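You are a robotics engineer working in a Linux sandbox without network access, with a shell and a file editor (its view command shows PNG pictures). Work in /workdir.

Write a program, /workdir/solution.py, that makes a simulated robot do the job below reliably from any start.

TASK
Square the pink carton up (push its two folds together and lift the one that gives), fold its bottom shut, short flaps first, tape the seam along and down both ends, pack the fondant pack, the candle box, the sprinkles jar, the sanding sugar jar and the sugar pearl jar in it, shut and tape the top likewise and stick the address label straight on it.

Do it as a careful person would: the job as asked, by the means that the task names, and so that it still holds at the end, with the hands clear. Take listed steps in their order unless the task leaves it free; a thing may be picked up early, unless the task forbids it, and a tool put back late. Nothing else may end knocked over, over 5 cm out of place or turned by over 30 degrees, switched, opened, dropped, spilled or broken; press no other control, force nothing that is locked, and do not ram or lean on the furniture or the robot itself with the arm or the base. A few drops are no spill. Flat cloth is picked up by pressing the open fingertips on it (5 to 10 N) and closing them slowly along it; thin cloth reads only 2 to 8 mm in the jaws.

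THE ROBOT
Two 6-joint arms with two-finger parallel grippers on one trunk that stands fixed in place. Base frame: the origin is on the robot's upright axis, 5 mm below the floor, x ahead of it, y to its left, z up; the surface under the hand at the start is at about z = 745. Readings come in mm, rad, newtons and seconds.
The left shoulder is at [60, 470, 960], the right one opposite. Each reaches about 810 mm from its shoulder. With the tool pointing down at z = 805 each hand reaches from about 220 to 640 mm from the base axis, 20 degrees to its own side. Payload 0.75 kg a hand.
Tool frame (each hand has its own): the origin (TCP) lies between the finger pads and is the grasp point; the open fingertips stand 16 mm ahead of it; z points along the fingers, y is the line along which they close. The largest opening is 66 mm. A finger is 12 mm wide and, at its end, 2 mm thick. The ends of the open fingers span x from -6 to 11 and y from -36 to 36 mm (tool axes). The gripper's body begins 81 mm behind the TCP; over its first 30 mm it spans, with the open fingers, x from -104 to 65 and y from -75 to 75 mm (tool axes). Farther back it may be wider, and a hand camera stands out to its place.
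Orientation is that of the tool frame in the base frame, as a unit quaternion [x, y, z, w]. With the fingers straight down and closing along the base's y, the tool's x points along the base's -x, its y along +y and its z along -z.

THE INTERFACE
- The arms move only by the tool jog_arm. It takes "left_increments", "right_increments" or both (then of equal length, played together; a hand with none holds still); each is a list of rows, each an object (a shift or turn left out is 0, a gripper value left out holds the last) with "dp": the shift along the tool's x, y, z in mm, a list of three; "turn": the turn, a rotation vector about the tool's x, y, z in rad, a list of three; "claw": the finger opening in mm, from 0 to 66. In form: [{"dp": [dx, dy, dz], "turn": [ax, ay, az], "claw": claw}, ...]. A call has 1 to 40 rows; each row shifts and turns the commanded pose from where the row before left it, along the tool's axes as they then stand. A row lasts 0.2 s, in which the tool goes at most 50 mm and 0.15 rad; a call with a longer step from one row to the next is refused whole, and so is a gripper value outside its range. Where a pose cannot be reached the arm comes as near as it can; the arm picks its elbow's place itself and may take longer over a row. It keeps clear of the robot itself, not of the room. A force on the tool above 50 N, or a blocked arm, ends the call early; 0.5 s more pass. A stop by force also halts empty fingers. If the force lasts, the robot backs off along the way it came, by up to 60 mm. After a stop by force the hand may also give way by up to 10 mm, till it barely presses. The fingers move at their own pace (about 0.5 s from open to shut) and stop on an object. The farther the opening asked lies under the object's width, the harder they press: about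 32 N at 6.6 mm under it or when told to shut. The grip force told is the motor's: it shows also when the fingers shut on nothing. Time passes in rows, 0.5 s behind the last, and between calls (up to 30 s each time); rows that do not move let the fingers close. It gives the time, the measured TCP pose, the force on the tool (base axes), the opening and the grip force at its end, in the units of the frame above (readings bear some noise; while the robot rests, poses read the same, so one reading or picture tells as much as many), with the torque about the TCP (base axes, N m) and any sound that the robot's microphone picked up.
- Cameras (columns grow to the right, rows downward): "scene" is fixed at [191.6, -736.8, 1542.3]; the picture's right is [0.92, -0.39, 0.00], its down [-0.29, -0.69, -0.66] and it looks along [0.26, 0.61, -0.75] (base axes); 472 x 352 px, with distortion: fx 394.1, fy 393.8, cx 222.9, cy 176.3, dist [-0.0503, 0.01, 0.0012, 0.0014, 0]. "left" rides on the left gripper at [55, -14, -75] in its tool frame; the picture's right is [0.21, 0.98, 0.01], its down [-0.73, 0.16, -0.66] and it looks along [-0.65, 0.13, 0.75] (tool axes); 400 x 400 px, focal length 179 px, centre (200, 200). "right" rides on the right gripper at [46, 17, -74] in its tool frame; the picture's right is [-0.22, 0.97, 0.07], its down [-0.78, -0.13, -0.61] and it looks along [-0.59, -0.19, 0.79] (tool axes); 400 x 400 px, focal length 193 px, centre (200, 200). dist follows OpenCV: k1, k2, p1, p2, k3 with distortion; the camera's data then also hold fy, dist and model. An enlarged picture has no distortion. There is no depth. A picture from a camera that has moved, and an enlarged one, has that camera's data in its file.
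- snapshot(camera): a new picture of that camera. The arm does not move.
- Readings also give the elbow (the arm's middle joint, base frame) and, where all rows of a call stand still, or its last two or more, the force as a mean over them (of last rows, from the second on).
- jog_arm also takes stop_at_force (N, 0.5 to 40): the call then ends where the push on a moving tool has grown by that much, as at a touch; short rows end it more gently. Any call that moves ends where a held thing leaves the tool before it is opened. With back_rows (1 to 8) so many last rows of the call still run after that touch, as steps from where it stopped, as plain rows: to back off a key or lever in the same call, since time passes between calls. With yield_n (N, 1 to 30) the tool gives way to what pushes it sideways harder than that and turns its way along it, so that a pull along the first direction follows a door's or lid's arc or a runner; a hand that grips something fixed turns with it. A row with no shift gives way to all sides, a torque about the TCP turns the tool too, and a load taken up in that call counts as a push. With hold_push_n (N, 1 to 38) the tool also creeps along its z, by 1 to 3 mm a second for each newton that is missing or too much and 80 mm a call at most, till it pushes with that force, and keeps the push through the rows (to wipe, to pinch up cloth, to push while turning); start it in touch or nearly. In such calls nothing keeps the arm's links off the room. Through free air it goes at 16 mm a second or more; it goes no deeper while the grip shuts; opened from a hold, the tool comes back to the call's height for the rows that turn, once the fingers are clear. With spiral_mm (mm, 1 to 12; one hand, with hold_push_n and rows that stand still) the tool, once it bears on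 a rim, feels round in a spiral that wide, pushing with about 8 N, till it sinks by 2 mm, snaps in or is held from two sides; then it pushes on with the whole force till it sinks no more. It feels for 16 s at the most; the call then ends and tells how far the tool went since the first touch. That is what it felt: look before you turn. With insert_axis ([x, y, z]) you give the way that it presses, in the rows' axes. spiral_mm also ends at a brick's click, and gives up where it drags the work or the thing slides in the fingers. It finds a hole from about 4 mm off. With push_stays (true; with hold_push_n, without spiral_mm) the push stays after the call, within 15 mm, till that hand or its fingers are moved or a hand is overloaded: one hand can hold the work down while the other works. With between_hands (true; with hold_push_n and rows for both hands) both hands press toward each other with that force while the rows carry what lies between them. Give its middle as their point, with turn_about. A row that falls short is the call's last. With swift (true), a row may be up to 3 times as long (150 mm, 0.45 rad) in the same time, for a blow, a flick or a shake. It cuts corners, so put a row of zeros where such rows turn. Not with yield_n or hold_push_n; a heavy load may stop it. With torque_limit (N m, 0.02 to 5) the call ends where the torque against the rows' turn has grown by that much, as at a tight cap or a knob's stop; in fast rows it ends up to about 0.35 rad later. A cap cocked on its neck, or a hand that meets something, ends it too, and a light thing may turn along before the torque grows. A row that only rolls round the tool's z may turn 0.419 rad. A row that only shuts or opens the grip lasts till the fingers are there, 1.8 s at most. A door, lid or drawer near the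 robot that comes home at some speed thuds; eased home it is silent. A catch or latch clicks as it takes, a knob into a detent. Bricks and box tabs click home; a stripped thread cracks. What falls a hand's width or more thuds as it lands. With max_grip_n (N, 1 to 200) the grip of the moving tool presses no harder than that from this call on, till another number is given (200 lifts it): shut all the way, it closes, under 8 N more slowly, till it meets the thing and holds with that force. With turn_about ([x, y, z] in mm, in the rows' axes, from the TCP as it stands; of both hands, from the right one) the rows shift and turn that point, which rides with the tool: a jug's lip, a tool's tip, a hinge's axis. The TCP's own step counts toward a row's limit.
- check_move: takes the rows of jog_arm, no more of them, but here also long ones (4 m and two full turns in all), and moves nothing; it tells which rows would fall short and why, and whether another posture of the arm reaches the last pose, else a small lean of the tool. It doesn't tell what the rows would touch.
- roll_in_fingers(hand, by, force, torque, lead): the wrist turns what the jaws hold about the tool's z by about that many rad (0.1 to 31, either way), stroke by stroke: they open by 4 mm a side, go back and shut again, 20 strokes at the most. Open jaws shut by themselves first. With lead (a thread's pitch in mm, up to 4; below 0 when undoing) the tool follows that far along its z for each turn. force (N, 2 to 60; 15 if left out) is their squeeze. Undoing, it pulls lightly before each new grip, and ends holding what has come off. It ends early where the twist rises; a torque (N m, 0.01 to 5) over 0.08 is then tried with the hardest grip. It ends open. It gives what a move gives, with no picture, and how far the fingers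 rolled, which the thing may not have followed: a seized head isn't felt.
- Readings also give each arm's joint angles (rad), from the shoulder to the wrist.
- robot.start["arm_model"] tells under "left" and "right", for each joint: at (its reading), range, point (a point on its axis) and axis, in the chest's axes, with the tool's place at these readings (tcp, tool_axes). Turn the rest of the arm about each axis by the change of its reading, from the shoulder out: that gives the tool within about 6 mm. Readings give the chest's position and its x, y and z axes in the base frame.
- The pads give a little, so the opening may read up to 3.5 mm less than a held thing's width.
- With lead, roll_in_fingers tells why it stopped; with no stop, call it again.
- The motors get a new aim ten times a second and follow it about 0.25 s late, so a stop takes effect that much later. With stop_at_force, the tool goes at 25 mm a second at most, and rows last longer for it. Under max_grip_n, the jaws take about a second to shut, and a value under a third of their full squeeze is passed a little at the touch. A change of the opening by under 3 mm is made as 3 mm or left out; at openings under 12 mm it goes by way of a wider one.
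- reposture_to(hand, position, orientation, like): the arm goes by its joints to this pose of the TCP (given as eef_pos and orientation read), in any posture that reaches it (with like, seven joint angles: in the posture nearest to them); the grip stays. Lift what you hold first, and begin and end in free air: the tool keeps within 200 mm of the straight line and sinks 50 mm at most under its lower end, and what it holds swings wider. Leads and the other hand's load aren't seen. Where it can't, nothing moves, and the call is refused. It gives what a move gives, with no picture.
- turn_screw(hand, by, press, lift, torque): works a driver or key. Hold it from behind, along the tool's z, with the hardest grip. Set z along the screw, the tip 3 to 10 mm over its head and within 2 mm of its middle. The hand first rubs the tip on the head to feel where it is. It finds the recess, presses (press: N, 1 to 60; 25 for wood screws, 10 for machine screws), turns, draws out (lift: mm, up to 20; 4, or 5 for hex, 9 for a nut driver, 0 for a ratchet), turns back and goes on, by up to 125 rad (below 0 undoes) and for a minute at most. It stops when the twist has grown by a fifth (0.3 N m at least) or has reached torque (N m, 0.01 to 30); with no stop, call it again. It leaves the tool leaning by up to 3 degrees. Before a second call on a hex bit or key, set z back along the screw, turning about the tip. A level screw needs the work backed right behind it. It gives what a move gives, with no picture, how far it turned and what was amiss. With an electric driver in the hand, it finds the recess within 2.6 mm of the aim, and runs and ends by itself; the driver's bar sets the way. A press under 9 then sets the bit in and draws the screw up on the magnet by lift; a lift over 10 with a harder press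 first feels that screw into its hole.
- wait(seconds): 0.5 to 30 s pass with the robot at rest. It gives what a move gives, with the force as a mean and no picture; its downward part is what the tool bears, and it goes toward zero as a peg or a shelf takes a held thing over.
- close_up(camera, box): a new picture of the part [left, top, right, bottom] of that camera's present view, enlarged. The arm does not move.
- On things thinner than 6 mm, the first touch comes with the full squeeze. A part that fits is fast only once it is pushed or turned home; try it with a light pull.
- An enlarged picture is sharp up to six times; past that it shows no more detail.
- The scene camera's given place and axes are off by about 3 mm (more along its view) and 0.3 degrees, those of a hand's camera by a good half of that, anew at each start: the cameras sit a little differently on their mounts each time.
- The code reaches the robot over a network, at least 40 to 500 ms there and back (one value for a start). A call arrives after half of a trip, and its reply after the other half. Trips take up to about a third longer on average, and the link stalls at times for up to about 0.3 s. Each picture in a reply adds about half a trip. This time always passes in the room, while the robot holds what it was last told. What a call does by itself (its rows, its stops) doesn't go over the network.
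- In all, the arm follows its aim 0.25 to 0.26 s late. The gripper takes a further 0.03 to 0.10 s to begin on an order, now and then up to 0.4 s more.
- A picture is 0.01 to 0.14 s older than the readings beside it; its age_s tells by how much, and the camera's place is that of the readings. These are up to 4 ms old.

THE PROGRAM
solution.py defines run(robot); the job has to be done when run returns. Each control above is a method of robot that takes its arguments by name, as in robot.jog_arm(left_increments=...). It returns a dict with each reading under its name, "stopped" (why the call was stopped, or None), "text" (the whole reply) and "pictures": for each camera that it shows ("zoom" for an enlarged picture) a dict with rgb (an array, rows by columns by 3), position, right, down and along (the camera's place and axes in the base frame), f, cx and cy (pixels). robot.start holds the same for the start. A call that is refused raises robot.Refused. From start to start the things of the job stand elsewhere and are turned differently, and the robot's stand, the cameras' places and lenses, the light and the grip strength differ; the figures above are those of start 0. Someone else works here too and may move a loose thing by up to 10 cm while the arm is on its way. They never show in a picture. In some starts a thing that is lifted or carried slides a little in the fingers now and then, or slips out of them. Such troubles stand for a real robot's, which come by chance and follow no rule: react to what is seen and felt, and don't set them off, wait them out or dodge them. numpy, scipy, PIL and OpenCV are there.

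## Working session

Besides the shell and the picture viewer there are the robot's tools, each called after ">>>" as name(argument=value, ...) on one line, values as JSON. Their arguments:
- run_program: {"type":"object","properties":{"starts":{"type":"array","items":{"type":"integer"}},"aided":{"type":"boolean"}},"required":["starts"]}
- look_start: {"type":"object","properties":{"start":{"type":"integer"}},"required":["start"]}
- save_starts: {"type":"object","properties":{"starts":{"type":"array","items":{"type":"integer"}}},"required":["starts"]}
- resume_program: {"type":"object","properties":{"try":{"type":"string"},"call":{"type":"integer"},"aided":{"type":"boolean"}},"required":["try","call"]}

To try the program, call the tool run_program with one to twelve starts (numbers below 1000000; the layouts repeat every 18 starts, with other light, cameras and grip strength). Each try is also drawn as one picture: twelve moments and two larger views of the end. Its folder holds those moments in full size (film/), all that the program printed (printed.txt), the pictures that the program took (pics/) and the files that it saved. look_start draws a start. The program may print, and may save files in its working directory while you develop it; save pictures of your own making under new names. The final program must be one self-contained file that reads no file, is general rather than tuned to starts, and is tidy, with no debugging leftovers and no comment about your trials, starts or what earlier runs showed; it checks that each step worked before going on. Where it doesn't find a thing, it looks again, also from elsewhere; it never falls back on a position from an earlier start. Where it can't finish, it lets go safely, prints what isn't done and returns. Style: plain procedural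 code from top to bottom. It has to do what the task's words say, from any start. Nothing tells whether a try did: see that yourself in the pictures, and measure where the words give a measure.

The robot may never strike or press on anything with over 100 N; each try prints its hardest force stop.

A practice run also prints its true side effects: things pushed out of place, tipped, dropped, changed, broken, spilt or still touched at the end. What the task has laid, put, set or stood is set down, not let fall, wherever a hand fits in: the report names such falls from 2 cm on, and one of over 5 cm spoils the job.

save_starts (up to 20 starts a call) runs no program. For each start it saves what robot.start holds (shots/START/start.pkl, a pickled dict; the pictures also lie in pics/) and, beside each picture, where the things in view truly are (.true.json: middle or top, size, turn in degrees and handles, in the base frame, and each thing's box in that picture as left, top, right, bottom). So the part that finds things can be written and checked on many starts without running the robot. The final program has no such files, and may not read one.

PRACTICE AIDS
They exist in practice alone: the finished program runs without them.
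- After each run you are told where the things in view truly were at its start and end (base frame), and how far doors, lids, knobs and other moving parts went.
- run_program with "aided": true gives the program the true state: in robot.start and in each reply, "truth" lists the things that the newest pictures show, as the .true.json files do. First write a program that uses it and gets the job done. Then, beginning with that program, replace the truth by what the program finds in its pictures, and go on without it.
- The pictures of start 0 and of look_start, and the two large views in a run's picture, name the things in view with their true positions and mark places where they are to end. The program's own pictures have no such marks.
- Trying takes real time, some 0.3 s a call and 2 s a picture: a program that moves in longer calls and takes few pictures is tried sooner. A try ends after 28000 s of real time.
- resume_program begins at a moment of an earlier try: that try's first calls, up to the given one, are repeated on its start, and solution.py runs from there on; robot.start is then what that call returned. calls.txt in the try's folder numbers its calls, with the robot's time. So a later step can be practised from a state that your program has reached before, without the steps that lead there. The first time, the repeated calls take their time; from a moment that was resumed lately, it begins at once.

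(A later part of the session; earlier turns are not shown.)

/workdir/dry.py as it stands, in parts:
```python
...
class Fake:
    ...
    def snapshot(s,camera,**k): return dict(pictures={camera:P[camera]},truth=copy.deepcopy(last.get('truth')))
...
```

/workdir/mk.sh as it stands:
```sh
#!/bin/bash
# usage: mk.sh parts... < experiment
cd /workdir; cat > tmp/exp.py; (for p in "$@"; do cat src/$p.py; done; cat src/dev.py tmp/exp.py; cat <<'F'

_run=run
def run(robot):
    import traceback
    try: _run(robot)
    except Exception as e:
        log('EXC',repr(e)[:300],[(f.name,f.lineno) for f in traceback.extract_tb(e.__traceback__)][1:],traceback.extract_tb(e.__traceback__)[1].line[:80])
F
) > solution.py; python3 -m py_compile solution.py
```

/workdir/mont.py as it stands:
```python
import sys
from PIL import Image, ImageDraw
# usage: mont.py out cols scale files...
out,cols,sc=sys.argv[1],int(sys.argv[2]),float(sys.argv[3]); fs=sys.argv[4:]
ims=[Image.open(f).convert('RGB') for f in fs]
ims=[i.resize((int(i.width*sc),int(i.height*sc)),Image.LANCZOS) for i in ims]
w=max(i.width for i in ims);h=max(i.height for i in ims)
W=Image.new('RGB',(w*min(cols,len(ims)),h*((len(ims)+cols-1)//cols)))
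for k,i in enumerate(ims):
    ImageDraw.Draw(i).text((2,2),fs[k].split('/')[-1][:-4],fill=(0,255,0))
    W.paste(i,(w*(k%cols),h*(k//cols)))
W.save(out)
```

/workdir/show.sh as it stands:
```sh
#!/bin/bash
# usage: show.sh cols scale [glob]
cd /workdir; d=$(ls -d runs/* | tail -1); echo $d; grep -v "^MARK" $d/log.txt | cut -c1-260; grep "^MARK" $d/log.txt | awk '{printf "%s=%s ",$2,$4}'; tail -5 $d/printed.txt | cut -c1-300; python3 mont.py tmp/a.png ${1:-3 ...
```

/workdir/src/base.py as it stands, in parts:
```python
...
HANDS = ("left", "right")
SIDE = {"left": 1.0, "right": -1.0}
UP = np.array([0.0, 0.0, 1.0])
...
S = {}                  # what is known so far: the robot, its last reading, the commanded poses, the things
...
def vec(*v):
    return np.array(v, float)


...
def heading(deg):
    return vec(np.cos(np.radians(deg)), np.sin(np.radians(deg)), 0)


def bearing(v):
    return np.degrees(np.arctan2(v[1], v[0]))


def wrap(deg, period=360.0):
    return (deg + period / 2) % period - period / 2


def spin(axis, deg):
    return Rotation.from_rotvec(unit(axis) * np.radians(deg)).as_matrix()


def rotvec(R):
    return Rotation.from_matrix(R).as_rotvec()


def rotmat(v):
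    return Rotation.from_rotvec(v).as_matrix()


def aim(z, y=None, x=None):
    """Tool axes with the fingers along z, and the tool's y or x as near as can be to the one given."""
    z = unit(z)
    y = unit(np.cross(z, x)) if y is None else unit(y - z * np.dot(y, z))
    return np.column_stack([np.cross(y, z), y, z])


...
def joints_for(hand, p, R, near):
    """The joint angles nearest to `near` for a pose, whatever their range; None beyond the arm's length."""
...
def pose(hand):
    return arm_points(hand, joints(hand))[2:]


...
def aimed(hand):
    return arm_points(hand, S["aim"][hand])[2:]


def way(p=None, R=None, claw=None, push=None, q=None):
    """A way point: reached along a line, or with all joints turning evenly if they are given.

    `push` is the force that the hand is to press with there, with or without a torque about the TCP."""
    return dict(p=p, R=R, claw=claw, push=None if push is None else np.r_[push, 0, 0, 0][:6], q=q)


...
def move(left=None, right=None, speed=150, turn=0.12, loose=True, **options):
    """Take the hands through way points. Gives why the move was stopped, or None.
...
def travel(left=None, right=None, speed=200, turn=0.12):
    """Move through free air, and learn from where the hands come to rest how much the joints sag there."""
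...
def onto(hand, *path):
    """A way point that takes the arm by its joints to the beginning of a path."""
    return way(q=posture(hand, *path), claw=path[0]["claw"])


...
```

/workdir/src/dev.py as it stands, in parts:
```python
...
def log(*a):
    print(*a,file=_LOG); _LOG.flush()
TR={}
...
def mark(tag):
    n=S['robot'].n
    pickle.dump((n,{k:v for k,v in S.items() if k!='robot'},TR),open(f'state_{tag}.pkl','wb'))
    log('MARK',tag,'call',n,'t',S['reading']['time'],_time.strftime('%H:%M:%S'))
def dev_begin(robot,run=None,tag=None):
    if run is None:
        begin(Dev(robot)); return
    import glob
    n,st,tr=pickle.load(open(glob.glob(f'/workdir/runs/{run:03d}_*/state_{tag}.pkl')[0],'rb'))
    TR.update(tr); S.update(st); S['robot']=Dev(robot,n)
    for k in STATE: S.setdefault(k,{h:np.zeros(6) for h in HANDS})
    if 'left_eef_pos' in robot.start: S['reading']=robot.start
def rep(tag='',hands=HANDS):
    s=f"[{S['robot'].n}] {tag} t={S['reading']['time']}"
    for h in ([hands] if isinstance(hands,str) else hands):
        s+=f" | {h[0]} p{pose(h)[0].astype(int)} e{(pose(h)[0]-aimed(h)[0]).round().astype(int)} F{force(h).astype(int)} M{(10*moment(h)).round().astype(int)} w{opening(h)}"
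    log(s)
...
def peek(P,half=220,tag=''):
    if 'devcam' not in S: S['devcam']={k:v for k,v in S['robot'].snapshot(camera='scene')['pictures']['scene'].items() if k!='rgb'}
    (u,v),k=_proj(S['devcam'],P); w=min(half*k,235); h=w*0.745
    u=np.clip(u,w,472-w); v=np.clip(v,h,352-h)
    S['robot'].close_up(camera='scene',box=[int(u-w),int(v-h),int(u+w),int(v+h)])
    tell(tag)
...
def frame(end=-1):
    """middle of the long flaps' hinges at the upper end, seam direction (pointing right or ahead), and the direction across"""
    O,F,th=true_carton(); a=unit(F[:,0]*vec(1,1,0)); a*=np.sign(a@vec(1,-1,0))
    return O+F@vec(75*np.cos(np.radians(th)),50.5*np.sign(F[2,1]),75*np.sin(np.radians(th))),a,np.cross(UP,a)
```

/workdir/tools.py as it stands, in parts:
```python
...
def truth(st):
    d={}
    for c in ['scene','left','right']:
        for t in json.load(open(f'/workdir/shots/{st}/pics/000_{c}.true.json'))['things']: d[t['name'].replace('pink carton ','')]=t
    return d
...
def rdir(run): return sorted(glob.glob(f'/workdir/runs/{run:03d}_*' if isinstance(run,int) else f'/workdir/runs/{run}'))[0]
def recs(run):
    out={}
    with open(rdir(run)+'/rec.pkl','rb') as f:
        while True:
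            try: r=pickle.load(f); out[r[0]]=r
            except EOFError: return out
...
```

View /workdir/tmp/a.png

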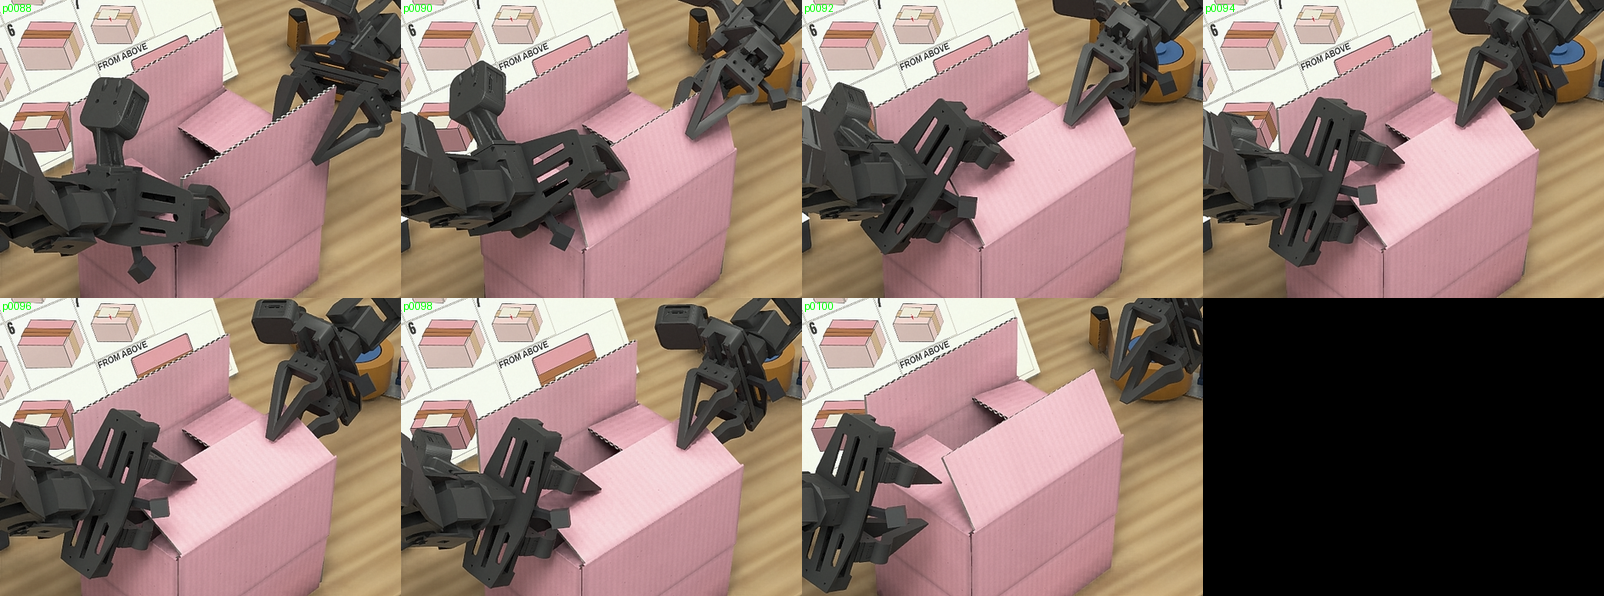

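```bash
cd /workdir && ./mk.sh base <<'E'
def run(robot):
    dev_begin(robot,35,'locked'); T=S['T']
    C,a,m=frame()
    travel(left=way(aimed('left')[0]+vec(0,60,120)),right=way(aimed('right')[0]+vec(0,-150,80)))
    R=aim(.6*a-UP,x=-a); p=C+76.5*m-20*a+50*UP; C1=vec(400,-20,C[2]); turn=wrap(-15-bearing(a))
    swing=[way(C+(C1-C)*t+spin(UP,turn*t)@(p-C)+z*UP,spin(UP,turn*t)@R) for t,z in ((0,5),(.25,5),(.5,5),(.75,5),(1,5),(1,0))]
    travel(left=onto('left',way(p+60*UP,R,50),*swing)); move(left=[way(p,R),way(claw=0)]); rep()
    move(left=swing,speed=80); rep(); peek(C,200); mark('turned')
    C,a,m=frame()
    if abs(bearing(a))>60: C,a,m=C1,heading(-15),heading(75)
    def long(h,t,f=0):
        e=-SIDE[h]*m; R=aim(e-UP,x=-UP); s,c=np.sin(np.radians(t)),np.cos(np.radians(t))
        return way(C+(55*s-3*c-76.5)*e+(55*c+5*s)*UP-16*R[:,2],R,0,push=f*(c*e-s*UP))
    w=[long('right',t,f) for t,f in ((10,0),(30,0),(50,7),(70,8),(90,18))]; travel(right=[onto('right',dict(w[0],p=w[0]['p']+40*UP-40*m),*w),w[0]])
    move(right=w,speed=60); rep(); peek(C,200); mark('A')
    p,R=aimed('left'); move(left=[way(claw=30),way(p+70*UP)],speed=80)
    w=[long('left',t,f) for t,f in ((-20,0),(0,0),(25,6),(50,7),(70,8),(90,14))]; travel(left=[onto('left',dict(w[0],p=w[0]['p']+60*UP+20*m),*w),w[0]])
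    move(left=w,speed=60); rep(); peek(C,200); mark('B')
    move(**{h:[long(h,60),way(long(h,60)['p']+80*UP+60*SIDE[h]*m)] for h in HANDS}); peek(C,200); mark('tent'); log(S['aim'])
E
python3 dry.py 35 100 v | grep "left\|EXC"
```

```text
{'left': array([ 0.6,  0.4,  1.2,  0.8,  1.3, -1.4]), 'right': array([ 0.7,  0. ,  1.8,  0.7,  0.8, -1. ])}
```

>>> resume_program(try="035_start6", call=100, aided=true)

```text
start 6: the program ran to its end; ended at 189 s after 14 calls; force stops 0; side effects: none; picture: runs/036_start6/film.png
truly, at the start (base frame, mm): pink carton middle [432.0, -75.0, 740.0], turned -91.0 degrees; fondant pack middle [306.0, 216.0, 754.0], turned 5.0 degrees; pink carton inside top [387.0, -74.0, 817.0], turned -91.0 degrees; candle box middle [445.0, 245.0, 751.0], turned 86.0 degrees; sprinkles jar middle [333.0, 128.0, 772.0], turned -109.0 degrees; sanding sugar jar middle [458.0, 92.0, 772.0], turned 113.0 degrees; sugar pearl jar middle [368.0, 320.0, 772.0], turned 46.0 degrees; address label middle [582.0, 206.0, 813.0], turned -80.0 degrees; pink carton left bottom flap middle [348.0, -38.0, 747.0], turned to 0.0 degrees (shut 90.0, open 0.0); pink carton front bottom flap middle [343.0, -73.0, 740.0], turned to 0.0 degrees (shut 90.0, open 0.0); pink carton back bottom flap middle [339.0, -223.0, 749.0], turned to 0.0 degrees (shut 90.0, open 0.0); pink carton left wall middle [433.0, -40.0, 747.0], turned to 2.0 degrees (shut 90.0, open 0.0); pink carton back wall middle [428.0, -225.0, 749.0], turned to 178.0 degrees (shut 90.0, open 0.0); pink carton left top flap middle [518.0, -42.0, 747.0], turned to 0.0 degrees (shut 90.0, open 0.0); pink carton front top flap middle [521.0, -78.0, 740.0], turned to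 0.0 degrees (shut 90.0, open 0.0); label feeder middle [608.0, 210.0, 776.0], turned -80.0 degrees
truly, at the end (base frame, mm): pink carton middle [372.0, -92.0, 865.0], turned -15.0 degrees; fondant pack middle [306.0, 216.0, 754.0], turned 5.0 degrees; pink carton inside top [392.0, -17.0, 909.0], turned -15.0 degrees; candle box middle [445.0, 245.0, 751.0], turned 86.0 degrees; sprinkles jar middle [292.0, 340.0, 772.0], turned -108.0 degrees; sanding sugar jar middle [462.0, 351.0, 772.0], turned 113.0 degrees; sugar pearl jar middle [368.0, 320.0, 772.0], turned 46.0 degrees; address label middle [582.0, 206.0, 813.0], turned -80.0 degrees; pink carton back bottom flap middle [411.0, 28.0, 942.0], turned to 46.3 degrees (shut 90.0, open 0.0); pink carton front bottom flap middle [380.0, -62.0, 939.0], turned to 52.7 degrees (shut 90.0, open 0.0); pink carton left bottom flap middle [324.0, 0.0, 912.0], turned to 88.8 degrees (shut 90.0, open 0.0); pink carton back wall middle [419.0, 55.0, 865.0], turned to 92.6 degrees (shut 90.0, open 0.0); pink carton right bottom flap middle [467.0, -36.0, 912.0], turned to 88.6 degrees (shut 90.0, open 0.0); pink carton right wall middle [503.0, -48.0, 865.0], turned to 87.4 degrees (shut 90.0, open 0.0); pink carton left wall middle [287.0, 11.0, 865.0], turned to 87.4 degrees (shut 90.0, open 0.0); pink carton front top flap middle [372.0, -92.0, 776.0], turned to -0.1 degrees (shut 90.0, open 0.0)
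truly, parts that move: pink carton left bottom flap turns from 90 (shut) to 0 (open) degrees: 0 at the start, 0 to 100.6 on the way, 88.8 at the end; pink carton front bottom flap turns from 90 (shut) to 0 (open) degrees: 0 at the start, -1.5 to 90.3 on the way, 52.7 at the end; pink carton back bottom flap turns from 90 (shut) to 0 (open) degrees: 0 at the start, -0.9 to 90.3 on the way, 46.3 at the end; pink carton left wall turns from 90 (shut) to 0 (open) degrees: 2 at the start, 2 to 87.4 on the way, 87.4 at the end; pink carton back wall turns from 90 (shut) to 0 (open) degrees: 178 at the start, 92.6 to 178 on the way, 92.6 at the end; pink carton left top flap turns from 90 (shut) to 0 (open) degrees: 0 at the start, -0.2 to 0 on the way, -0.1 at the end; pink carton front top flap turns from 90 (shut) to 0 (open) degrees: 0 at the start, -0.7 to 0 on the way, -0.1 at the end; pink carton right bottom flap turns from 90 (shut) to 0 (open) degrees: 60.2 at the start, 60.2 to 100.8 on the way, 88.6 at the end
```

```bash
cd /workdir && ./show.sh 4 0.85
```

```text
runs/036_start6
[103]  t=166.0 | l p[477  36 959] e[ 0  0 -6] F[ 14 -11   1] M[1 1 1] w2.5 | r p[ 391 -295 1035] e[0 0 0] F[ 1  0 -5] M[ 1 -2 -1] w40.5
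[104]  t=169.7 | l p[397  60 960] e[-3  2 -5] F[ 0 -2  3] M[1 2 0] w2.5 | r p[ 391 -295 1035] e[0 0 0] F[ 0  0 -5] M[ 1 -2 -1] w40.5
[105]  TRUE bbf=0 fbf=34 lbf=88 rbf=81 btf=0 bw=93 lw=87 rw=87 carton:[375 -90 865] y-15 t90 inside:[395 -16 909] y-15 tNone
[107]  t=176.2 | l p[395  58 959] e[-5 -1 -6] F[0 0 4] M[-1  0 -1] w2.5 | r p[383 -49 927] e[-6 -1 -4] F[-1 -4 22] M[0 3 1] w0.0
[108]  TRUE bbf=0 fbf=90 lbf=90 rbf=90 ftf=0 bw=93 lw=87 rw=87 carton:[371 -92 865] y-16 t90 inside:[391 -18 909] y-16 tNone
[111]  t=186.2 | l p[403  15 929] e[-3  0 -2] F[ 2 -1 17] M[-1  0 -2] w0.0 | r p[382 -47 927] e[-7  1 -4] F[-1 -2 20] M[1 2 0] w0.0
[112]  TRUE bbf=90 fbf=90 lbf=90 rbf=90 btf=1 bw=93 lw=87 rw=87 carton:[370 -90 865] y-15 t90 inside:[390 -16 909] y-15 tNone
[114]  TRUE bbf=46 fbf=53 lbf=89 rbf=89 ftf=-0 bw=93 lw=87 rw=87 carton:[372 -92 865] y-15 t90 inside:[392 -17 909] y-15 tNone
{'left': array([ 0.6,  0.4,  1.3,  0.8,  1.3, -1.4]), 'right': array([ 0.7,  0. ,  1.8,  0.7,  0.7, -1. ])}
turned=105 A=108 B=112 tent=114 
```

View /workdir/tmp/a.png

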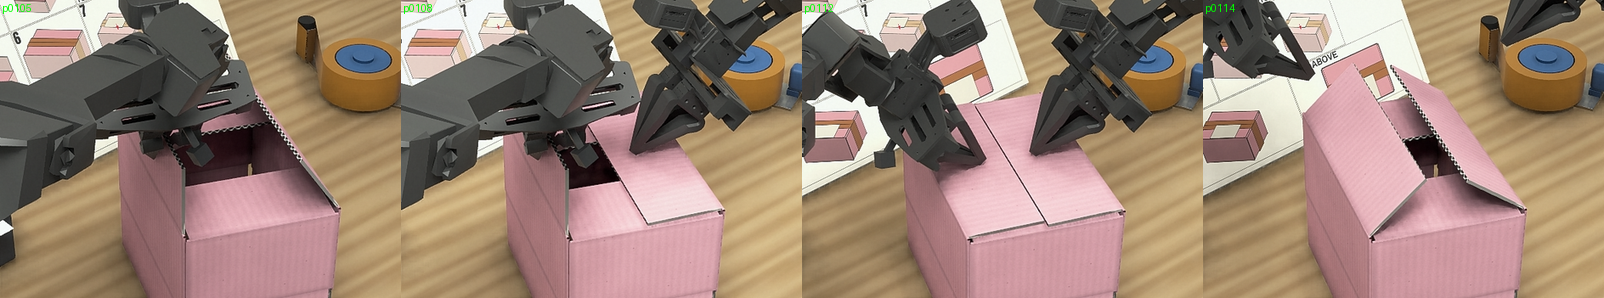

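```bash
cd /workdir && ./mk.sh base <<'E'
def run(robot):
    dev_begin(robot,36,'tent'); T=S['T']; robot=S['robot']
    C,a,m=frame()
    R=aim(.6*a-UP,x=-UP); p=C-30*a+1.5*UP-16*R[:,2]
    travel(left=onto('left',way(p+80*UP,R,62),way(p,R))); move(left=way(p+2*UP,push=-24*UP),speed=60); rep(); peek(C,200); mark('hold')
    g=[t for t in json.load(open('/workdir/shots/6/pics/000_scene.true.json'))['things'] if 'gun' in t['name']][0]; u=heading(g['yaw']); v=np.cross(UP,u)
    H=vec(*g['centre'])-92.9*u-16.6*v; H[2]=T+29; log(g)
    R=aim(-UP,x=-u)@spin(vec(0,1,0),-25); p=H+45*u-6*UP
    travel(right=onto('right',way(p+120*UP,R,45),way(p,R))); travel(right=way(p+50*UP)); robot.snapshot(camera='right')
    move(right=[way(p),way(claw=0),way(claw=0)],speed=80); rep(); peek(H+100*u,200); robot.snapshot(camera='right'); mark('grip')
    move(right=way(p+150*UP),speed=80); rep(); peek(H+100*u+150*UP,200); robot.snapshot(camera='right'); log(TR['blue tape gun']); mark('gun')
E
python3 dry.py 36 114
```

```text
EXC IndexError('list index out of range') [('run', 427)] g=[t for t in json.load(open('/workdir/shots/6/pics/000_scene.true.json'))['thin
```

```bash
cd /workdir && cat >> src/dev.py <<'E'
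def truth0(st):
    return {t['name'].replace('pink carton ',''):t for c in ('scene','left','right') for t in json.load(open(f'/workdir/shots/{st%18}/pics/000_{c}.true.json'))['things']}
E
sed "s/g=\[t for t in json.*\[0\]; u=/g=TR.get('blue tape gun') or truth0(6)['blue tape gun']; u=/" tmp/exp.py > tmp/e2.py; ./mk.sh base < tmp/e2.py; python3 dry.py 36 114; python3 -c "
from tools import *
print([s for s in range(18) if 'blue tape gun' in truth(s)])
for r in range(8,18):
    try: R=recs(r)
    except: continue
    for n in R:
        for t in R[n][3].get('truth') or []:
            if 'gun' in t['name']: print(rdir(r),n,t); break
        else: continue
        break
" | cut -c1-260
```

```text
EXC KeyError('blue tape gun') [('run', 429)] g=TR.get('blue tape gun') or truth0(6)['blue tape gun']; u=heading(g['yaw']); v=
[]
/workdir/runs/008_start6 39 {'name': 'blue tape gun', 'centre': [593.0, -430.0, 767.0], 'size': [307.0, 125.0, 58.0], 'yaw': 30.0, 'tilt': 0, 'foot_top_z': [738.0, 796.0], 'handles': [[520.0, -491.0, 767.0]], 'n': 39}
/workdir/runs/009_start6 30 {'name': 'blue tape gun', 'centre': [593.0, -430.0, 767.0], 'size': [307.0, 125.0, 58.0], 'yaw': 30.0, 'tilt': 0, 'foot_top_z': [738.0, 796.0], 'handles': [[520.0, -491.0, 767.0]], 'n': 30}
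/workdir/runs/011_start6 1 {'name': 'blue tape gun', 'centre': [593.0, -430.0, 767.0], 'size': [307.0, 125.0, 58.0], 'yaw': 30.0, 'tilt': 0, 'foot_top_z': [738.0, 796.0], 'handles': [[520.0, -491.0, 767.0]], 'n': 1}
/workdir/runs/012_start6 11 {'name': 'blue tape gun', 'centre': [603.0, -202.0, 940.0], 'size': [307.0, 125.0, 58.0], 'yaw': 131.0, 'tilt': 116, 'foot_top_z': [779.0, 1100.0], 'handles': [[626.0, -247.0, 1020.0]], 'n': 11}
/workdir/runs/013_start6 14 {'name': 'blue tape gun', 'centre': [605.0, -264.0, 859.0], 'size': [307.0, 125.0, 58.0], 'yaw': 178.0, 'tilt': 91, 'foot_top_z': [694.0, 1024.0], 'handles': [[636.0, -266.0, 949.0]], 'n': 14}
/workdir/runs/014_start6 14 {'name': 'blue tape gun', 'centre': [557.0, -264.0, 931.0], 'size': [307.0, 125.0, 58.0], 'yaw': 115.0, 'tilt': 92, 'foot_top_z': [776.0, 1086.0], 'handles': [[541.0, -267.0, 1025.0]], 'n': 14}
/workdir/runs/015_start6 14 {'name': 'blue tape gun', 'centre': [605.0, -268.0, 910.0], 'size': [307.0, 125.0, 58.0], 'yaw': -180.0, 'tilt': 90, 'foot_top_z': [745.0, 1075.0], 'handles': [[632.0, -268.0, 1001.0]], 'n': 14}
/workdir/runs/016_start24 57 {'name': 'blue tape gun', 'centre': [593.0, -430.0, 767.0], 'size': [307.0, 125.0, 58.0], 'yaw': 30.0, 'tilt': 0, 'foot_top_z': [738.0, 796.0], 'handles': [[520.0, -491.0, 767.0]], 'n': 57}
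```

```bash
cd /workdir && sed "s/g=TR.get('blue tape gun') or truth0(6)\['blue tape gun'\]/g=dict(centre=[593,-430,767],yaw=30)/" tmp/exp.py > tmp/e2.py; ./mk.sh base < tmp/e2.py; python3 dry.py 36 114
```

```text
EXC KeyError('blue tape gun') [('run', 434)] move(right=way(p+150*UP),speed=80); rep(); peek(H+100*u+150*UP,200); robot.snaps
```

>>> resume_program(try="036_start6", call=114, aided=true)

```text
start 6: the program ran to its end; ended at 206 s after 12 calls; force stops 0; side effects: order carton back bottom is still touched; order carton front bottom is still touched; order gun is still touched; picture: runs/037_start6/film.png
truly, at the start (base frame, mm): pink carton middle [432.0, -75.0, 740.0], turned -91.0 degrees; fondant pack middle [306.0, 216.0, 754.0], turned 5.0 degrees; pink carton inside top [387.0, -74.0, 817.0], turned -91.0 degrees; candle box middle [445.0, 245.0, 751.0], turned 86.0 degrees; sprinkles jar middle [333.0, 128.0, 772.0], turned -109.0 degrees; sanding sugar jar middle [458.0, 92.0, 772.0], turned 113.0 degrees; sugar pearl jar middle [368.0, 320.0, 772.0], turned 46.0 degrees; address label middle [582.0, 206.0, 813.0], turned -80.0 degrees; pink carton left bottom flap middle [348.0, -38.0, 747.0], turned to 0.0 degrees (shut 90.0, open 0.0); pink carton front bottom flap middle [343.0, -73.0, 740.0], turned to 0.0 degrees (shut 90.0, open 0.0); pink carton back bottom flap middle [339.0, -223.0, 749.0], turned to 0.0 degrees (shut 90.0, open 0.0); pink carton left wall middle [433.0, -40.0, 747.0], turned to 2.0 degrees (shut 90.0, open 0.0); pink carton back wall middle [428.0, -225.0, 749.0], turned to 178.0 degrees (shut 90.0, open 0.0); pink carton left top flap middle [518.0, -42.0, 747.0], turned to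 0.0 degrees (shut 90.0, open 0.0); pink carton front top flap middle [521.0, -78.0, 740.0], turned to 0.0 degrees (shut 90.0, open 0.0); label feeder middle [608.0, 210.0, 776.0], turned -80.0 degrees
truly, at the end (base frame, mm): pink carton middle [370.0, -98.0, 865.0], turned -15.0 degrees; fondant pack middle [306.0, 216.0, 754.0], turned 5.0 degrees; pink carton inside top [390.0, -24.0, 909.0], turned -15.0 degrees; candle box middle [445.0, 245.0, 751.0], turned 86.0 degrees; sprinkles jar middle [292.0, 340.0, 772.0], turned -108.0 degrees; sanding sugar jar middle [462.0, 351.0, 772.0], turned 113.0 degrees; address label middle [582.0, 206.0, 813.0], turned -80.0 degrees; pink carton left bottom flap middle [321.0, -7.0, 911.0], turned to 90.0 degrees (shut 90.0, open 0.0); pink carton back bottom flap middle [406.0, 11.0, 916.0], turned to 89.7 degrees (shut 90.0, open 0.0); pink carton front bottom flap middle [380.0, -61.0, 915.0], turned to 90.3 degrees (shut 90.0, open 0.0); blue tape gun middle [585.0, -429.0, 904.0], turned 31.0 degrees; pink carton left wall middle [285.0, 4.0, 865.0], turned to 87.4 degrees (shut 90.0, open 0.0); pink carton back wall middle [416.0, 48.0, 865.0], turned to 92.6 degrees (shut 90.0, open 0.0); pink carton left top flap middle [285.0, 4.0, 780.0], turned to -0.1 degrees (shut 90.0, open 0.0); pink carton right wall middle [501.0, -54.0, 865.0], turned to 87.4 degrees (shut 90.0, open 0.0); pink carton back top flap middle [416.0, 50.0, 776.0], turned to -2.3 degrees (shut 90.0, open 0.0)
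truly, parts that move: pink carton left bottom flap turns from 90 (shut) to 0 (open) degrees: 0 at the start, 0 to 90 on the way, 90 at the end; pink carton front bottom flap turns from 90 (shut) to 0 (open) degrees: 0 at the start, 0 to 90.3 on the way, 90.3 at the end; pink carton back bottom flap turns from 90 (shut) to 0 (open) degrees: 0 at the start, -0.9 to 90.3 on the way, 89.7 at the end; pink carton left wall turns from 90 (shut) to 0 (open) degrees: 2 at the start, 2 to 87.4 on the way, 87.4 at the end; pink carton back wall turns from 90 (shut) to 0 (open) degrees: 178 at the start, 92.6 to 178 on the way, 92.6 at the end; pink carton left top flap turns from 90 (shut) to 0 (open) degrees: 0 at the start, -0.1 to 0 on the way, -0.1 at the end; pink carton front top flap turns from 90 (shut) to 0 (open) degrees: 0 at the start, -0.7 to 0 on the way, -0.1 at the end; pink carton right bottom flap turns from 90 (shut) to 0 (open) degrees: 81.5 at the start, 81.4 to 90 on the way, 90 at the end
```

```bash
cd /workdir && ./show.sh 3 1
```

```text
runs/037_start6
[116]  t=194.9 | l p[353  -6 930] e[-5  2 -2] F[  1 -10  31] M[-4  4  0] w60.1 | r p[ 369 -116 1039] e[-2 -2  1] F[8 5 0] M[ 1 -1  0] w0.0
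[117]  TRUE bbf=90 fbf=90 lbf=90 rbf=90 ltf=-0 bw=93 lw=87 rw=87 carton:[370 -98 865] y-15 t90 inside:[390 -24 909] y-15 tNone
{'centre': [593, -430, 767], 'yaw': 30}
[121]  t=201.8 | l p[353  -6 929] e[-5  2 -3] F[ 1 -9 32] M[-4  4  0] w60.1 | r p[ 564 -467  765] e[4 1 4] F[-5  1  5] M[0 2 1] w21.8
[122]  TRUE bbf=90 fbf=90 lbf=90 rbf=90 ltf=-0 bw=93 lw=87 rw=87 carton:[370 -98 865] y-15 t90 pe gun:[ 594 -428  767] y29 t0
[124]  t=205.1 | l p[353  -7 930] e[-5  1 -2] F[ 1 -9 31] M[-4  4  0] w60.1 | r p[ 558 -469  906] e[-2 -1 -6] F[  1   0 -10] M[-2  0  0] w21.7
[125]  TRUE bbf=90 fbf=90 lbf=90 rbf=90 ltf=-0 bw=93 lw=87 rw=87 carton:[370 -98 865] y-15 t90 pe gun:[ 585 -429  904] y31 t4
{'name': 'blue tape gun', 'centre': [585.0, -429.0, 904.0], 'size': [307.0, 125.0, 58.0], 'yaw': 31.0, 'tilt': 4, 'foot_top_z': [863.0, 945.0], 'handles': [[514.0, -493.0, 910.0]], 'n': 126}
hold=117 grip=123 gun=126 
```

View /workdir/tmp/a.png

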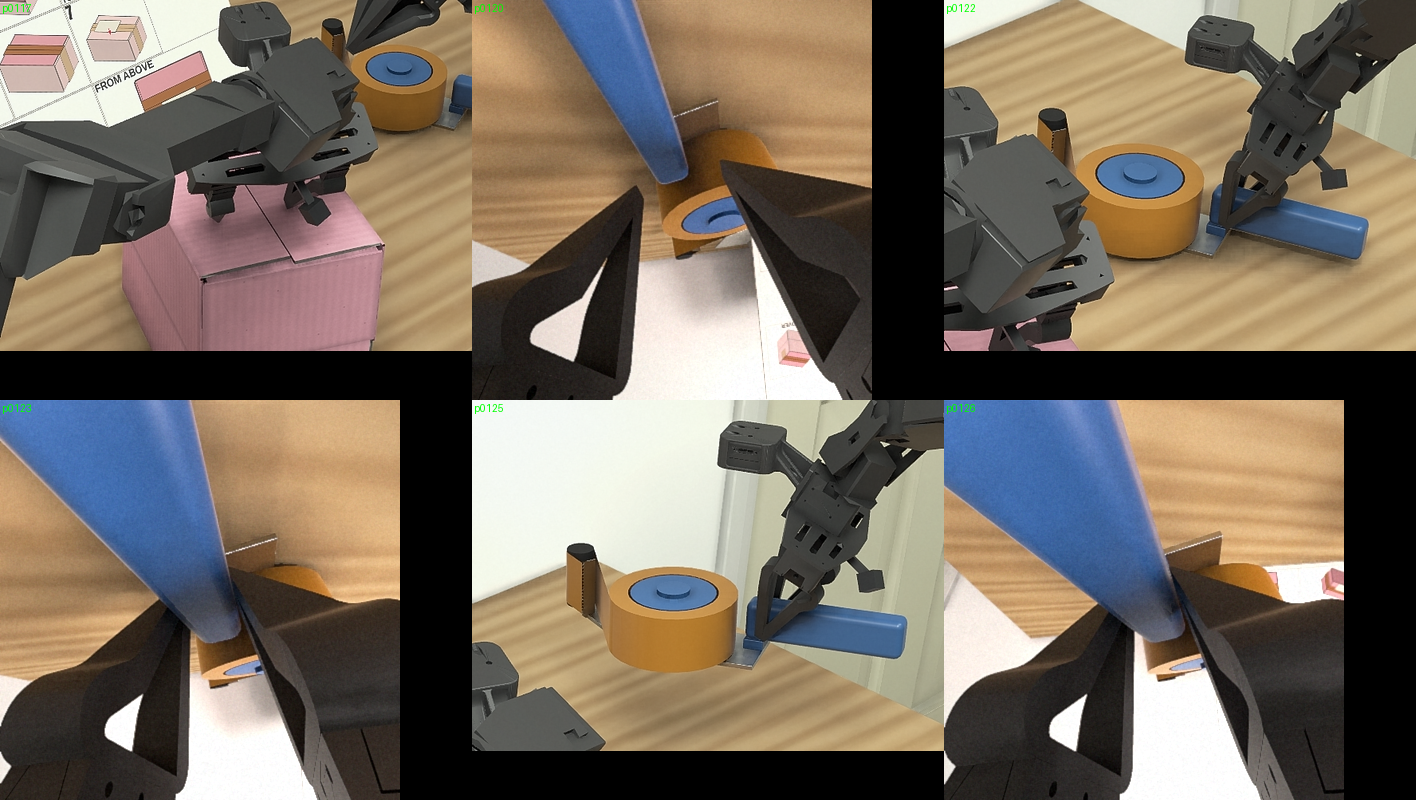

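```bash
cd /workdir && cat >> src/dev.py <<'E'
def true_gun():
    """roller middle and gun axes in the right tool's frame"""
    g=TR['blue tape gun']; p,R=pose('right'); H=vec(*g['handles'][0]); G0=R@spin(vec(0,1,0),25)@np.diag([-1.,1,-1])
    def f(r):
        G=rotmat(r)@G0
        return np.r_[H+G@vec(92.9,16.6,0)-g['centre'],wrap(bearing(G[:,0])-g['yaw'])*np.hypot(*G[:2,0]),np.degrees(np.arccos(G[2,2]))-g['tilt'],.5*(np.abs(G[2])@g['size']-np.diff(g['foot_top_z'])),r]
    G=rotmat(least_squares(f,vec(.01,.01,0)).x)@G0
    return R.T@(H+G@vec(232,-33.5,0)-p),R.T@G
def gunrep(C,a,m):
    P,G=true_gun(); p,R=pose('right'); log('   roller',np.array([a,m,UP])@(p+R@P-C),'in hand',P,np.degrees(rotvec(G@np.diag([-1.,1,-1]))))
E
./mk.sh base <<'E'
def run(robot):
    dev_begin(robot,37,'gun'); T=S['T']; robot=S['robot']
    C,a,m=frame(); S['fr']=C,a,m; P0,G0=S['gun']=true_gun(); gunrep(C,a,m)
    def gun(s,z,lean,f=(0,0)):
        G=spin(m,-lean)@np.column_stack([-UP,a,-m]); R=G@G0.T; F=f[0]*a+f[1]*UP
        return way(C+s*a+z*UP-R@P0,R,push=np.r_[F,np.cross(R@P0/1000,F)])
    w=[gun(150,-55,-12),gun(125,-55,-15,(-2,0)),gun(125,-30,-15,(-2,0)),gun(125,0,-15,(-2,0)),gun(122,10,-12,(-2,-3)),gun(113,14,-10,(0,-6)),gun(80,14,-10,(0,-8)),gun(60,14,-10,(0,-8))]
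    travel(right=[way(aimed('right')[0]+120*UP),onto('right',dict(w[0],p=w[0]['p']-130*m+30*UP),*w)]); travel(right=w[0]); rep('','right'); peek(C+120*a,250); gunrep(C,a,m); mark('pre')
    for ww in (w[1:2],w[2:4],w[4:6],w[6:]):
        move(right=ww,speed=40); rep('','right'); peek(C+110*a+30*UP,160); gunrep(C,a,m)
    robot.snapshot(camera='left'); mark('top')
E
python3 dry.py 37 126
```

```text
dry ok
```

>>> resume_program(try="037_start6", call=126, aided=true)

```text
start 6: the program ran to its end; ended at 224 s after 12 calls; force stops 0; side effects: order carton back bottom is still touched; order carton front bottom is still touched; order gun is still touched; picture: runs/038_start6/film.png
truly, at the start (base frame, mm): pink carton middle [432.0, -75.0, 740.0], turned -91.0 degrees; fondant pack middle [306.0, 216.0, 754.0], turned 5.0 degrees; pink carton inside top [387.0, -74.0, 817.0], turned -91.0 degrees; candle box middle [445.0, 245.0, 751.0], turned 86.0 degrees; sprinkles jar middle [333.0, 128.0, 772.0], turned -109.0 degrees; sanding sugar jar middle [458.0, 92.0, 772.0], turned 113.0 degrees; sugar pearl jar middle [368.0, 320.0, 772.0], turned 46.0 degrees; address label middle [582.0, 206.0, 813.0], turned -80.0 degrees; pink carton left bottom flap middle [348.0, -38.0, 747.0], turned to 0.0 degrees (shut 90.0, open 0.0); pink carton front bottom flap middle [343.0, -73.0, 740.0], turned to 0.0 degrees (shut 90.0, open 0.0); pink carton back bottom flap middle [339.0, -223.0, 749.0], turned to 0.0 degrees (shut 90.0, open 0.0); pink carton left wall middle [433.0, -40.0, 747.0], turned to 2.0 degrees (shut 90.0, open 0.0); pink carton back wall middle [428.0, -225.0, 749.0], turned to 178.0 degrees (shut 90.0, open 0.0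); pink carton left top flap middle [518.0, -42.0, 747.0], turned to 0.0 degrees (shut 90.0, open 0.0); pink carton front top flap middle [521.0, -78.0, 740.0], turned to 0.0 degrees (shut 90.0, open 0.0); label feeder middle [608.0, 210.0, 776.0], turned -80.0 degrees
truly, at the end (base frame, mm): pink carton middle [370.0, -99.0, 865.0], turned -15.0 degrees; fondant pack middle [306.0, 216.0, 754.0], turned 5.0 degrees; pink carton inside top [390.0, -25.0, 909.0], turned -15.0 degrees; candle box middle [445.0, 245.0, 751.0], turned 86.0 degrees; sprinkles jar middle [292.0, 340.0, 772.0], turned -108.0 degrees; sanding sugar jar middle [462.0, 351.0, 772.0], turned 113.0 degrees; address label middle [582.0, 206.0, 813.0], turned -80.0 degrees; pink carton left bottom flap middle [321.0, -8.0, 911.0], turned to 90.0 degrees (shut 90.0, open 0.0); pink carton back bottom flap middle [406.0, 11.0, 915.0], turned to 90.3 degrees (shut 90.0, open 0.0); pink carton front bottom flap middle [380.0, -62.0, 915.0], turned to 90.4 degrees (shut 90.0, open 0.0); blue tape gun middle [523.0, -60.0, 1060.0], turned 162.0 degrees; pink carton left wall middle [285.0, 3.0, 865.0], turned to 87.5 degrees (shut 90.0, open 0.0); pink carton back wall middle [416.0, 48.0, 865.0], turned to 92.5 degrees (shut 90.0, open 0.0); pink carton right bottom flap middle [464.0, -43.0, 911.0], turned to 90.0 degrees (shut 90.0, open 0.0); pink carton left top flap middle [285.0, 3.0, 780.0], turned to -0.1 degrees (shut 90.0, open 0.0); pink carton right wall middle [501.0, -54.0, 865.0], turned to 87.5 degrees (shut 90.0, open 0.0)
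truly, parts that move: pink carton left bottom flap turns from 90 (shut) to 0 (open) degrees: 0 at the start, 0 to 90 on the way, 90 at the end; pink carton front bottom flap turns from 90 (shut) to 0 (open) degrees: 0 at the start, 0 to 90.4 on the way, 90.4 at the end; pink carton back bottom flap turns from 90 (shut) to 0 (open) degrees: 0 at the start, 0 to 90.3 on the way, 90.3 at the end; pink carton left wall turns from 90 (shut) to 0 (open) degrees: 2 at the start, 2 to 87.5 on the way, 87.5 at the end; pink carton back wall turns from 90 (shut) to 0 (open) degrees: 178 at the start, 92.5 to 178 on the way, 92.5 at the end; pink carton left top flap turns from 90 (shut) to 0 (open) degrees: 0 at the start, -0.1 to 0 on the way, -0.1 at the end; pink carton front top flap turns from 90 (shut) to 0 (open) degrees: 0 at the start, -0.1 to 0 on the way, -0.1 at the end; pink carton right bottom flap turns from 90 (shut) to 0 (open) degrees: 88.6 at the start, 88.6 to 90 on the way, 90 at the end
```

```bash
cd /workdir && ./show.sh 3 1
```

```text
runs/038_start6
   roller [ 421.1 -275.6  -21.8] in hand [-162.5  -28.2   83.4] [ 0.5 27.5 -1. ]
[128]  t=213.9 | r p[ 602  -77 1028] e[0 0 0] F[-18  -7  -6] M[1 0 1] w21.7
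[129]  TRUE bbf=90 fbf=90 lbf=90 rbf=90 ltf=-0 bw=93 lw=87 rw=87 carton:[370 -98 865] y-15 t90 inside:[390 -24 909] y-15 tNone pe gun:[610 -74 993] y167 t90
   roller [141.7   6.4 -45.3] in hand [-150.   -35.7   82.8] [ 2.3 27.7 -0.6]
[130]  t=215.4 | r p[ 591  -80 1017] e[  3  -4 -10] F[25  8 -3] M[-4 -6  0] w22.0
[131]  TRUE bbf=90 fbf=90 lbf=90 rbf=90 ltf=-0 bw=93 lw=87 rw=87 carton:[370 -99 865] y-15 t90 inside:[390 -24 909] y-15 tNone pe gun:[597 -79 981] y165 t90
   roller [126.9   1.2 -54.7] in hand [-151.2  -31.7   84.8] [ 0.3 28.1 -1.7]
  [132] heard: rip
[132]  t=217.9 | r p[ 584  -73 1087] e[-3  3  4] F[-18  -9  -8] M[ 0 -2  0] w22.0
[133]  TRUE bbf=90 fbf=90 lbf=90 rbf=90 ltf=-0 bw=92 lw=88 rw=88 carton:[370 -99 865] y-15 t90 inside:[390 -25 909] y-15 tNone pe gun:[ 588  -69 1051] y162 t91
   roller [114.7   9.4  14.9] in hand [-152.   -32.8   86.4] [ 0.6 28.1 -2.2]
  [134] heard: rip
[134]  t=220.3 | r p[ 562  -68 1094] e[ 0  1 -9] F[14  8  4] M[2 6 1] w21.8
[135]  TRUE bbf=90 fbf=90 lbf=90 rbf=90 ltf=-0 bw=92 lw=88 rw=88 carton:[370 -99 865] y-15 t90 inside:[390 -25 909] y-15 tNone pe gun:[ 571  -68 1058] y163 t90
   roller [108.9   4.8  15.6] in hand [-151.1  -35.5   84.4] [ 0.4 28.5 -0.3]
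  [136] heard: rip
[136]  t=222.8 | r p[ 514  -60 1096] e[ 4 -4 -7] F[13  7  3] M[-1  4  1] w21.7
[137]  TRUE bbf=90 fbf=90 lbf=90 rbf=90 ltf=-0 bw=92 lw=88 rw=88 carton:[370 -99 865] y-15 t90 inside:[390 -25 909] y-15 tNone pe gun:[ 523  -60 1060] y162 t90
   roller [61.9  0.3 16.8] in hand [-150.8  -38.    84.3] [ 0.7 28.8  0.4]
pre=129 top=138 
```

View /workdir/tmp/a.png

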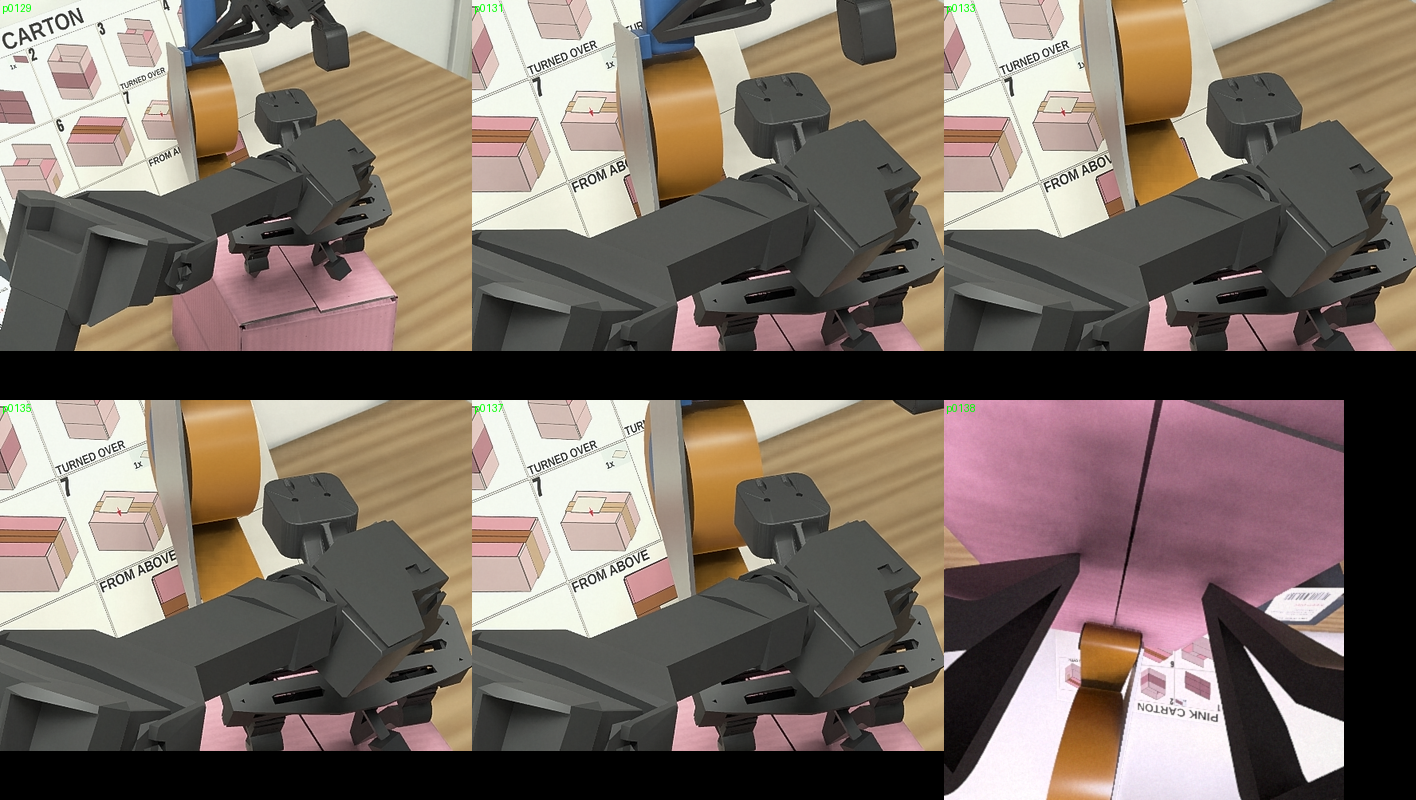

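```bash
cd /workdir && ./mk.sh base <<'E'
def run(robot):
    dev_begin(robot,38,'top'); T=S['T']; robot=S['robot']
    C,a,m=S['fr']; P0,G0=S['gun']; P0=vec(-151,-34,84); S['gun']=P0,G0
    def gun(s,z,lean,f=(0,0)):
        G=spin(m,-lean)@np.column_stack([-UP,a,-m]); R=G@G0.T; F=f[0]*a+f[1]*UP
        return way(C+s*a+z*UP-R@P0,R,push=np.r_[F,np.cross(R@P0/1000,F)])
    move(right=gun(60,14,-10,(0,-12)))
    p,R=aimed('left'); move(left=[way(p+40*UP-20*a),way(p+60*UP-40*a+90*m)]); peek(C,200)
    R=aim(-m-UP,x=-UP); p=C+60*m+1.5*UP-16*R[:,2]
    travel(left=onto('left',way(p+50*UP+30*m,R,62),way(p,R))); move(left=way(p+2*UP,push=-15*UP),speed=60); rep(); mark('anchor')
    for ww in ([gun(-100,14,-5,(0,-8))],[gun(-113,14,50,(0,-3)),gun(-122,10,55,(2,-2)),gun(-125,0,60,(3,0))],[gun(-125,-55,65,(4,0))],[gun(-125,-55,50,(4,0))],[gun(-127,-55,40,(4,0))],[gun(-130,-55,30,(4,0))]):
        move(right=ww,speed=50); rep('','right'); peek(C-90*a,160); gunrep(C,a,m); mark(f'c{robot.n}')
    move(right=gun(-160,-30,40)); peek(C-90*a,160); mark('cut')
E
python3 dry.py 38 138
```

```text
EXC Failed('the right arm does not reach [ 261.    5. 1083.]') [('run', 445), ('move', 249), ('plan_rows', 204), ('<genexpr>', 204), ('leg', 183)] move(right=ww,speed=50); rep('','right'); peek(C-90*a,160); gunrep(C,a,m); mark(
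```

```bash
cd /workdir && cat > tmp/k.py <<'E'
import sys; sys.path.insert(0,'.')
from tools import *
def path(C,yaw,tilt,l0,l1):
    a=heading(yaw); m=np.cross(UP,a); G0=spin(vec(0,1,0),tilt)@np.diag([-1.,1,-1]); P0=G0@vec(180,-33.5,4)
    def gun(s,z,lean):
        G=spin(m,-lean)@np.column_stack([-UP,a,-m]); R=G@G0.T
        return way(C+s*a+z*UP-R@P0,R)
    return [gun(150,-55,l0),gun(125,-55,l0),gun(125,0,l0),gun(113,14,-10),gun(0,14,-8),gun(-100,14,-5),gun(-113,14,50),gun(-125,0,l1),gun(-125,-55,l1),gun(-130,-55,30)]
for C,yaw in (((390,-24,914),-15),((390,-24,839),-15),((400,-60,914),-30),((400,-60,839),-30)):
  for tilt in (-15,0,15,28,45):
    P=path(vec(*C),yaw,tilt,-15,65)
    u=joints_for('right',P[0]['p'],P[0]['R'],vec(0,0,1.5,0,1.5,0))
    if u is None: print(C,yaw,tilt,'far'); continue
    q=[u]
    for a,b in zip(P,P[1:]):
        for t in np.linspace(0,1,30): 
            n=joints_for('right',a['p']+t*(b['p']-a['p']),a['R']@rotmat(t*rotvec(a['R'].T@b['R'])),q[-1])
            q.append(q[-1] if n is None else n)
    q=np.array(q); print(C,yaw,tilt,'start',q[0],'q4',q[:,3].min().round(1),q[:,3].max().round(1),'q5',np.abs(q[:,4]).min().round(2),'q6',q[:,5].min().round(1),q[:,5].max().round(1))
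E
python3 tmp/k.py
```

```text
(390, -24, 914) -15 -15 start [0.4 0.9 1.2 2.2 1.1 1.1] q4 2.2 3.0 q5 0.96 q6 -1.1 1.1
(390, -24, 914) -15 0 start [0.4 0.8 1.1 1.8 1.  1.4] q4 1.8 3.4 q5 0.62 q6 -1.3 1.5
(390, -24, 914) -15 15 start [0.4 0.8 0.9 1.4 1.  1.8] q4 1.3 4.0 q5 0.19 q6 -1.8 1.9
(390, -24, 914) -15 28 start [0.4 0.9 0.6 1.  1.1 2.2] q4 -2.0 1.1 q5 0.18 q6 2.1 4.5
(390, -24, 914) -15 45 far
(390, -24, 839) -15 -15 start [0.4 1.  1.2 2.2 1.2 1. ] q4 2.2 3.0 q5 1.14 q6 -1.1 1.0
(390, -24, 839) -15 0 start [0.4 0.9 1.1 1.9 1.  1.2] q4 1.9 3.4 q5 0.85 q6 -1.3 1.3
(390, -24, 839) -15 15 start [0.4 0.9 1.  1.5 1.  1.6] q4 1.5 3.9 q5 0.43 q6 -1.5 1.7
(390, -24, 839) -15 28 start [0.4 0.9 0.8 1.1 1.  1.9] q4 1.1 4.3 q5 0.05 q6 -1.8 2.0
(390, -24, 839) -15 45 far
(400, -60, 914) -30 -15 start [0.3 0.6 1.6 2.4 1.1 0.8] q4 2.4 3.3 q5 0.91 q6 -1.3 0.9
(400, -60, 914) -30 0 start [0.3 0.5 1.6 2.1 0.9 1.1] q4 2.0 3.8 q5 0.54 q6 -1.6 1.2
(400, -60, 914) -30 15 start [0.3 0.5 1.5 1.6 0.8 1.5] q4 1.5 4.4 q5 0.11 q6 -2.0 1.7
(400, -60, 914) -30 28 start [0.3 0.5 1.3 1.2 0.9 1.9] q4 -1.7 1.2 q5 0.26 q6 1.9 4.3
(400, -60, 914) -30 45 start [0.3 0.6 1.  0.7 1.1 2.3] q4 -1.4 0.7 q5 0.74 q6 2.3 3.9
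(400, -60, 839) -30 -15 start [0.3 0.8 1.6 2.5 1.3 0.7] q4 2.5 3.3 q5 1.13 q6 -1.2 0.7
(400, -60, 839) -30 0 start [0.3 0.7 1.6 2.2 1.  0.9] q4 2.2 3.7 q5 0.79 q6 -1.5 1.0
(400, -60, 839) -30 15 start [0.3 0.6 1.5 1.8 0.8 1.3] q4 1.7 4.2 q5 0.36 q6 -1.8 1.4
(400, -60, 839) -30 28 start [0.3 0.6 1.4 1.3 0.8 1.7] q4 -1.8 1.4 q5 0.02 q6 1.6 4.7
(400, -60, 839) -30 45 start [0.3 0.7 1.1 0.8 1.  2.2] q4 -1.4 0.8 q5 0.5 q6 2.1 4.1
```

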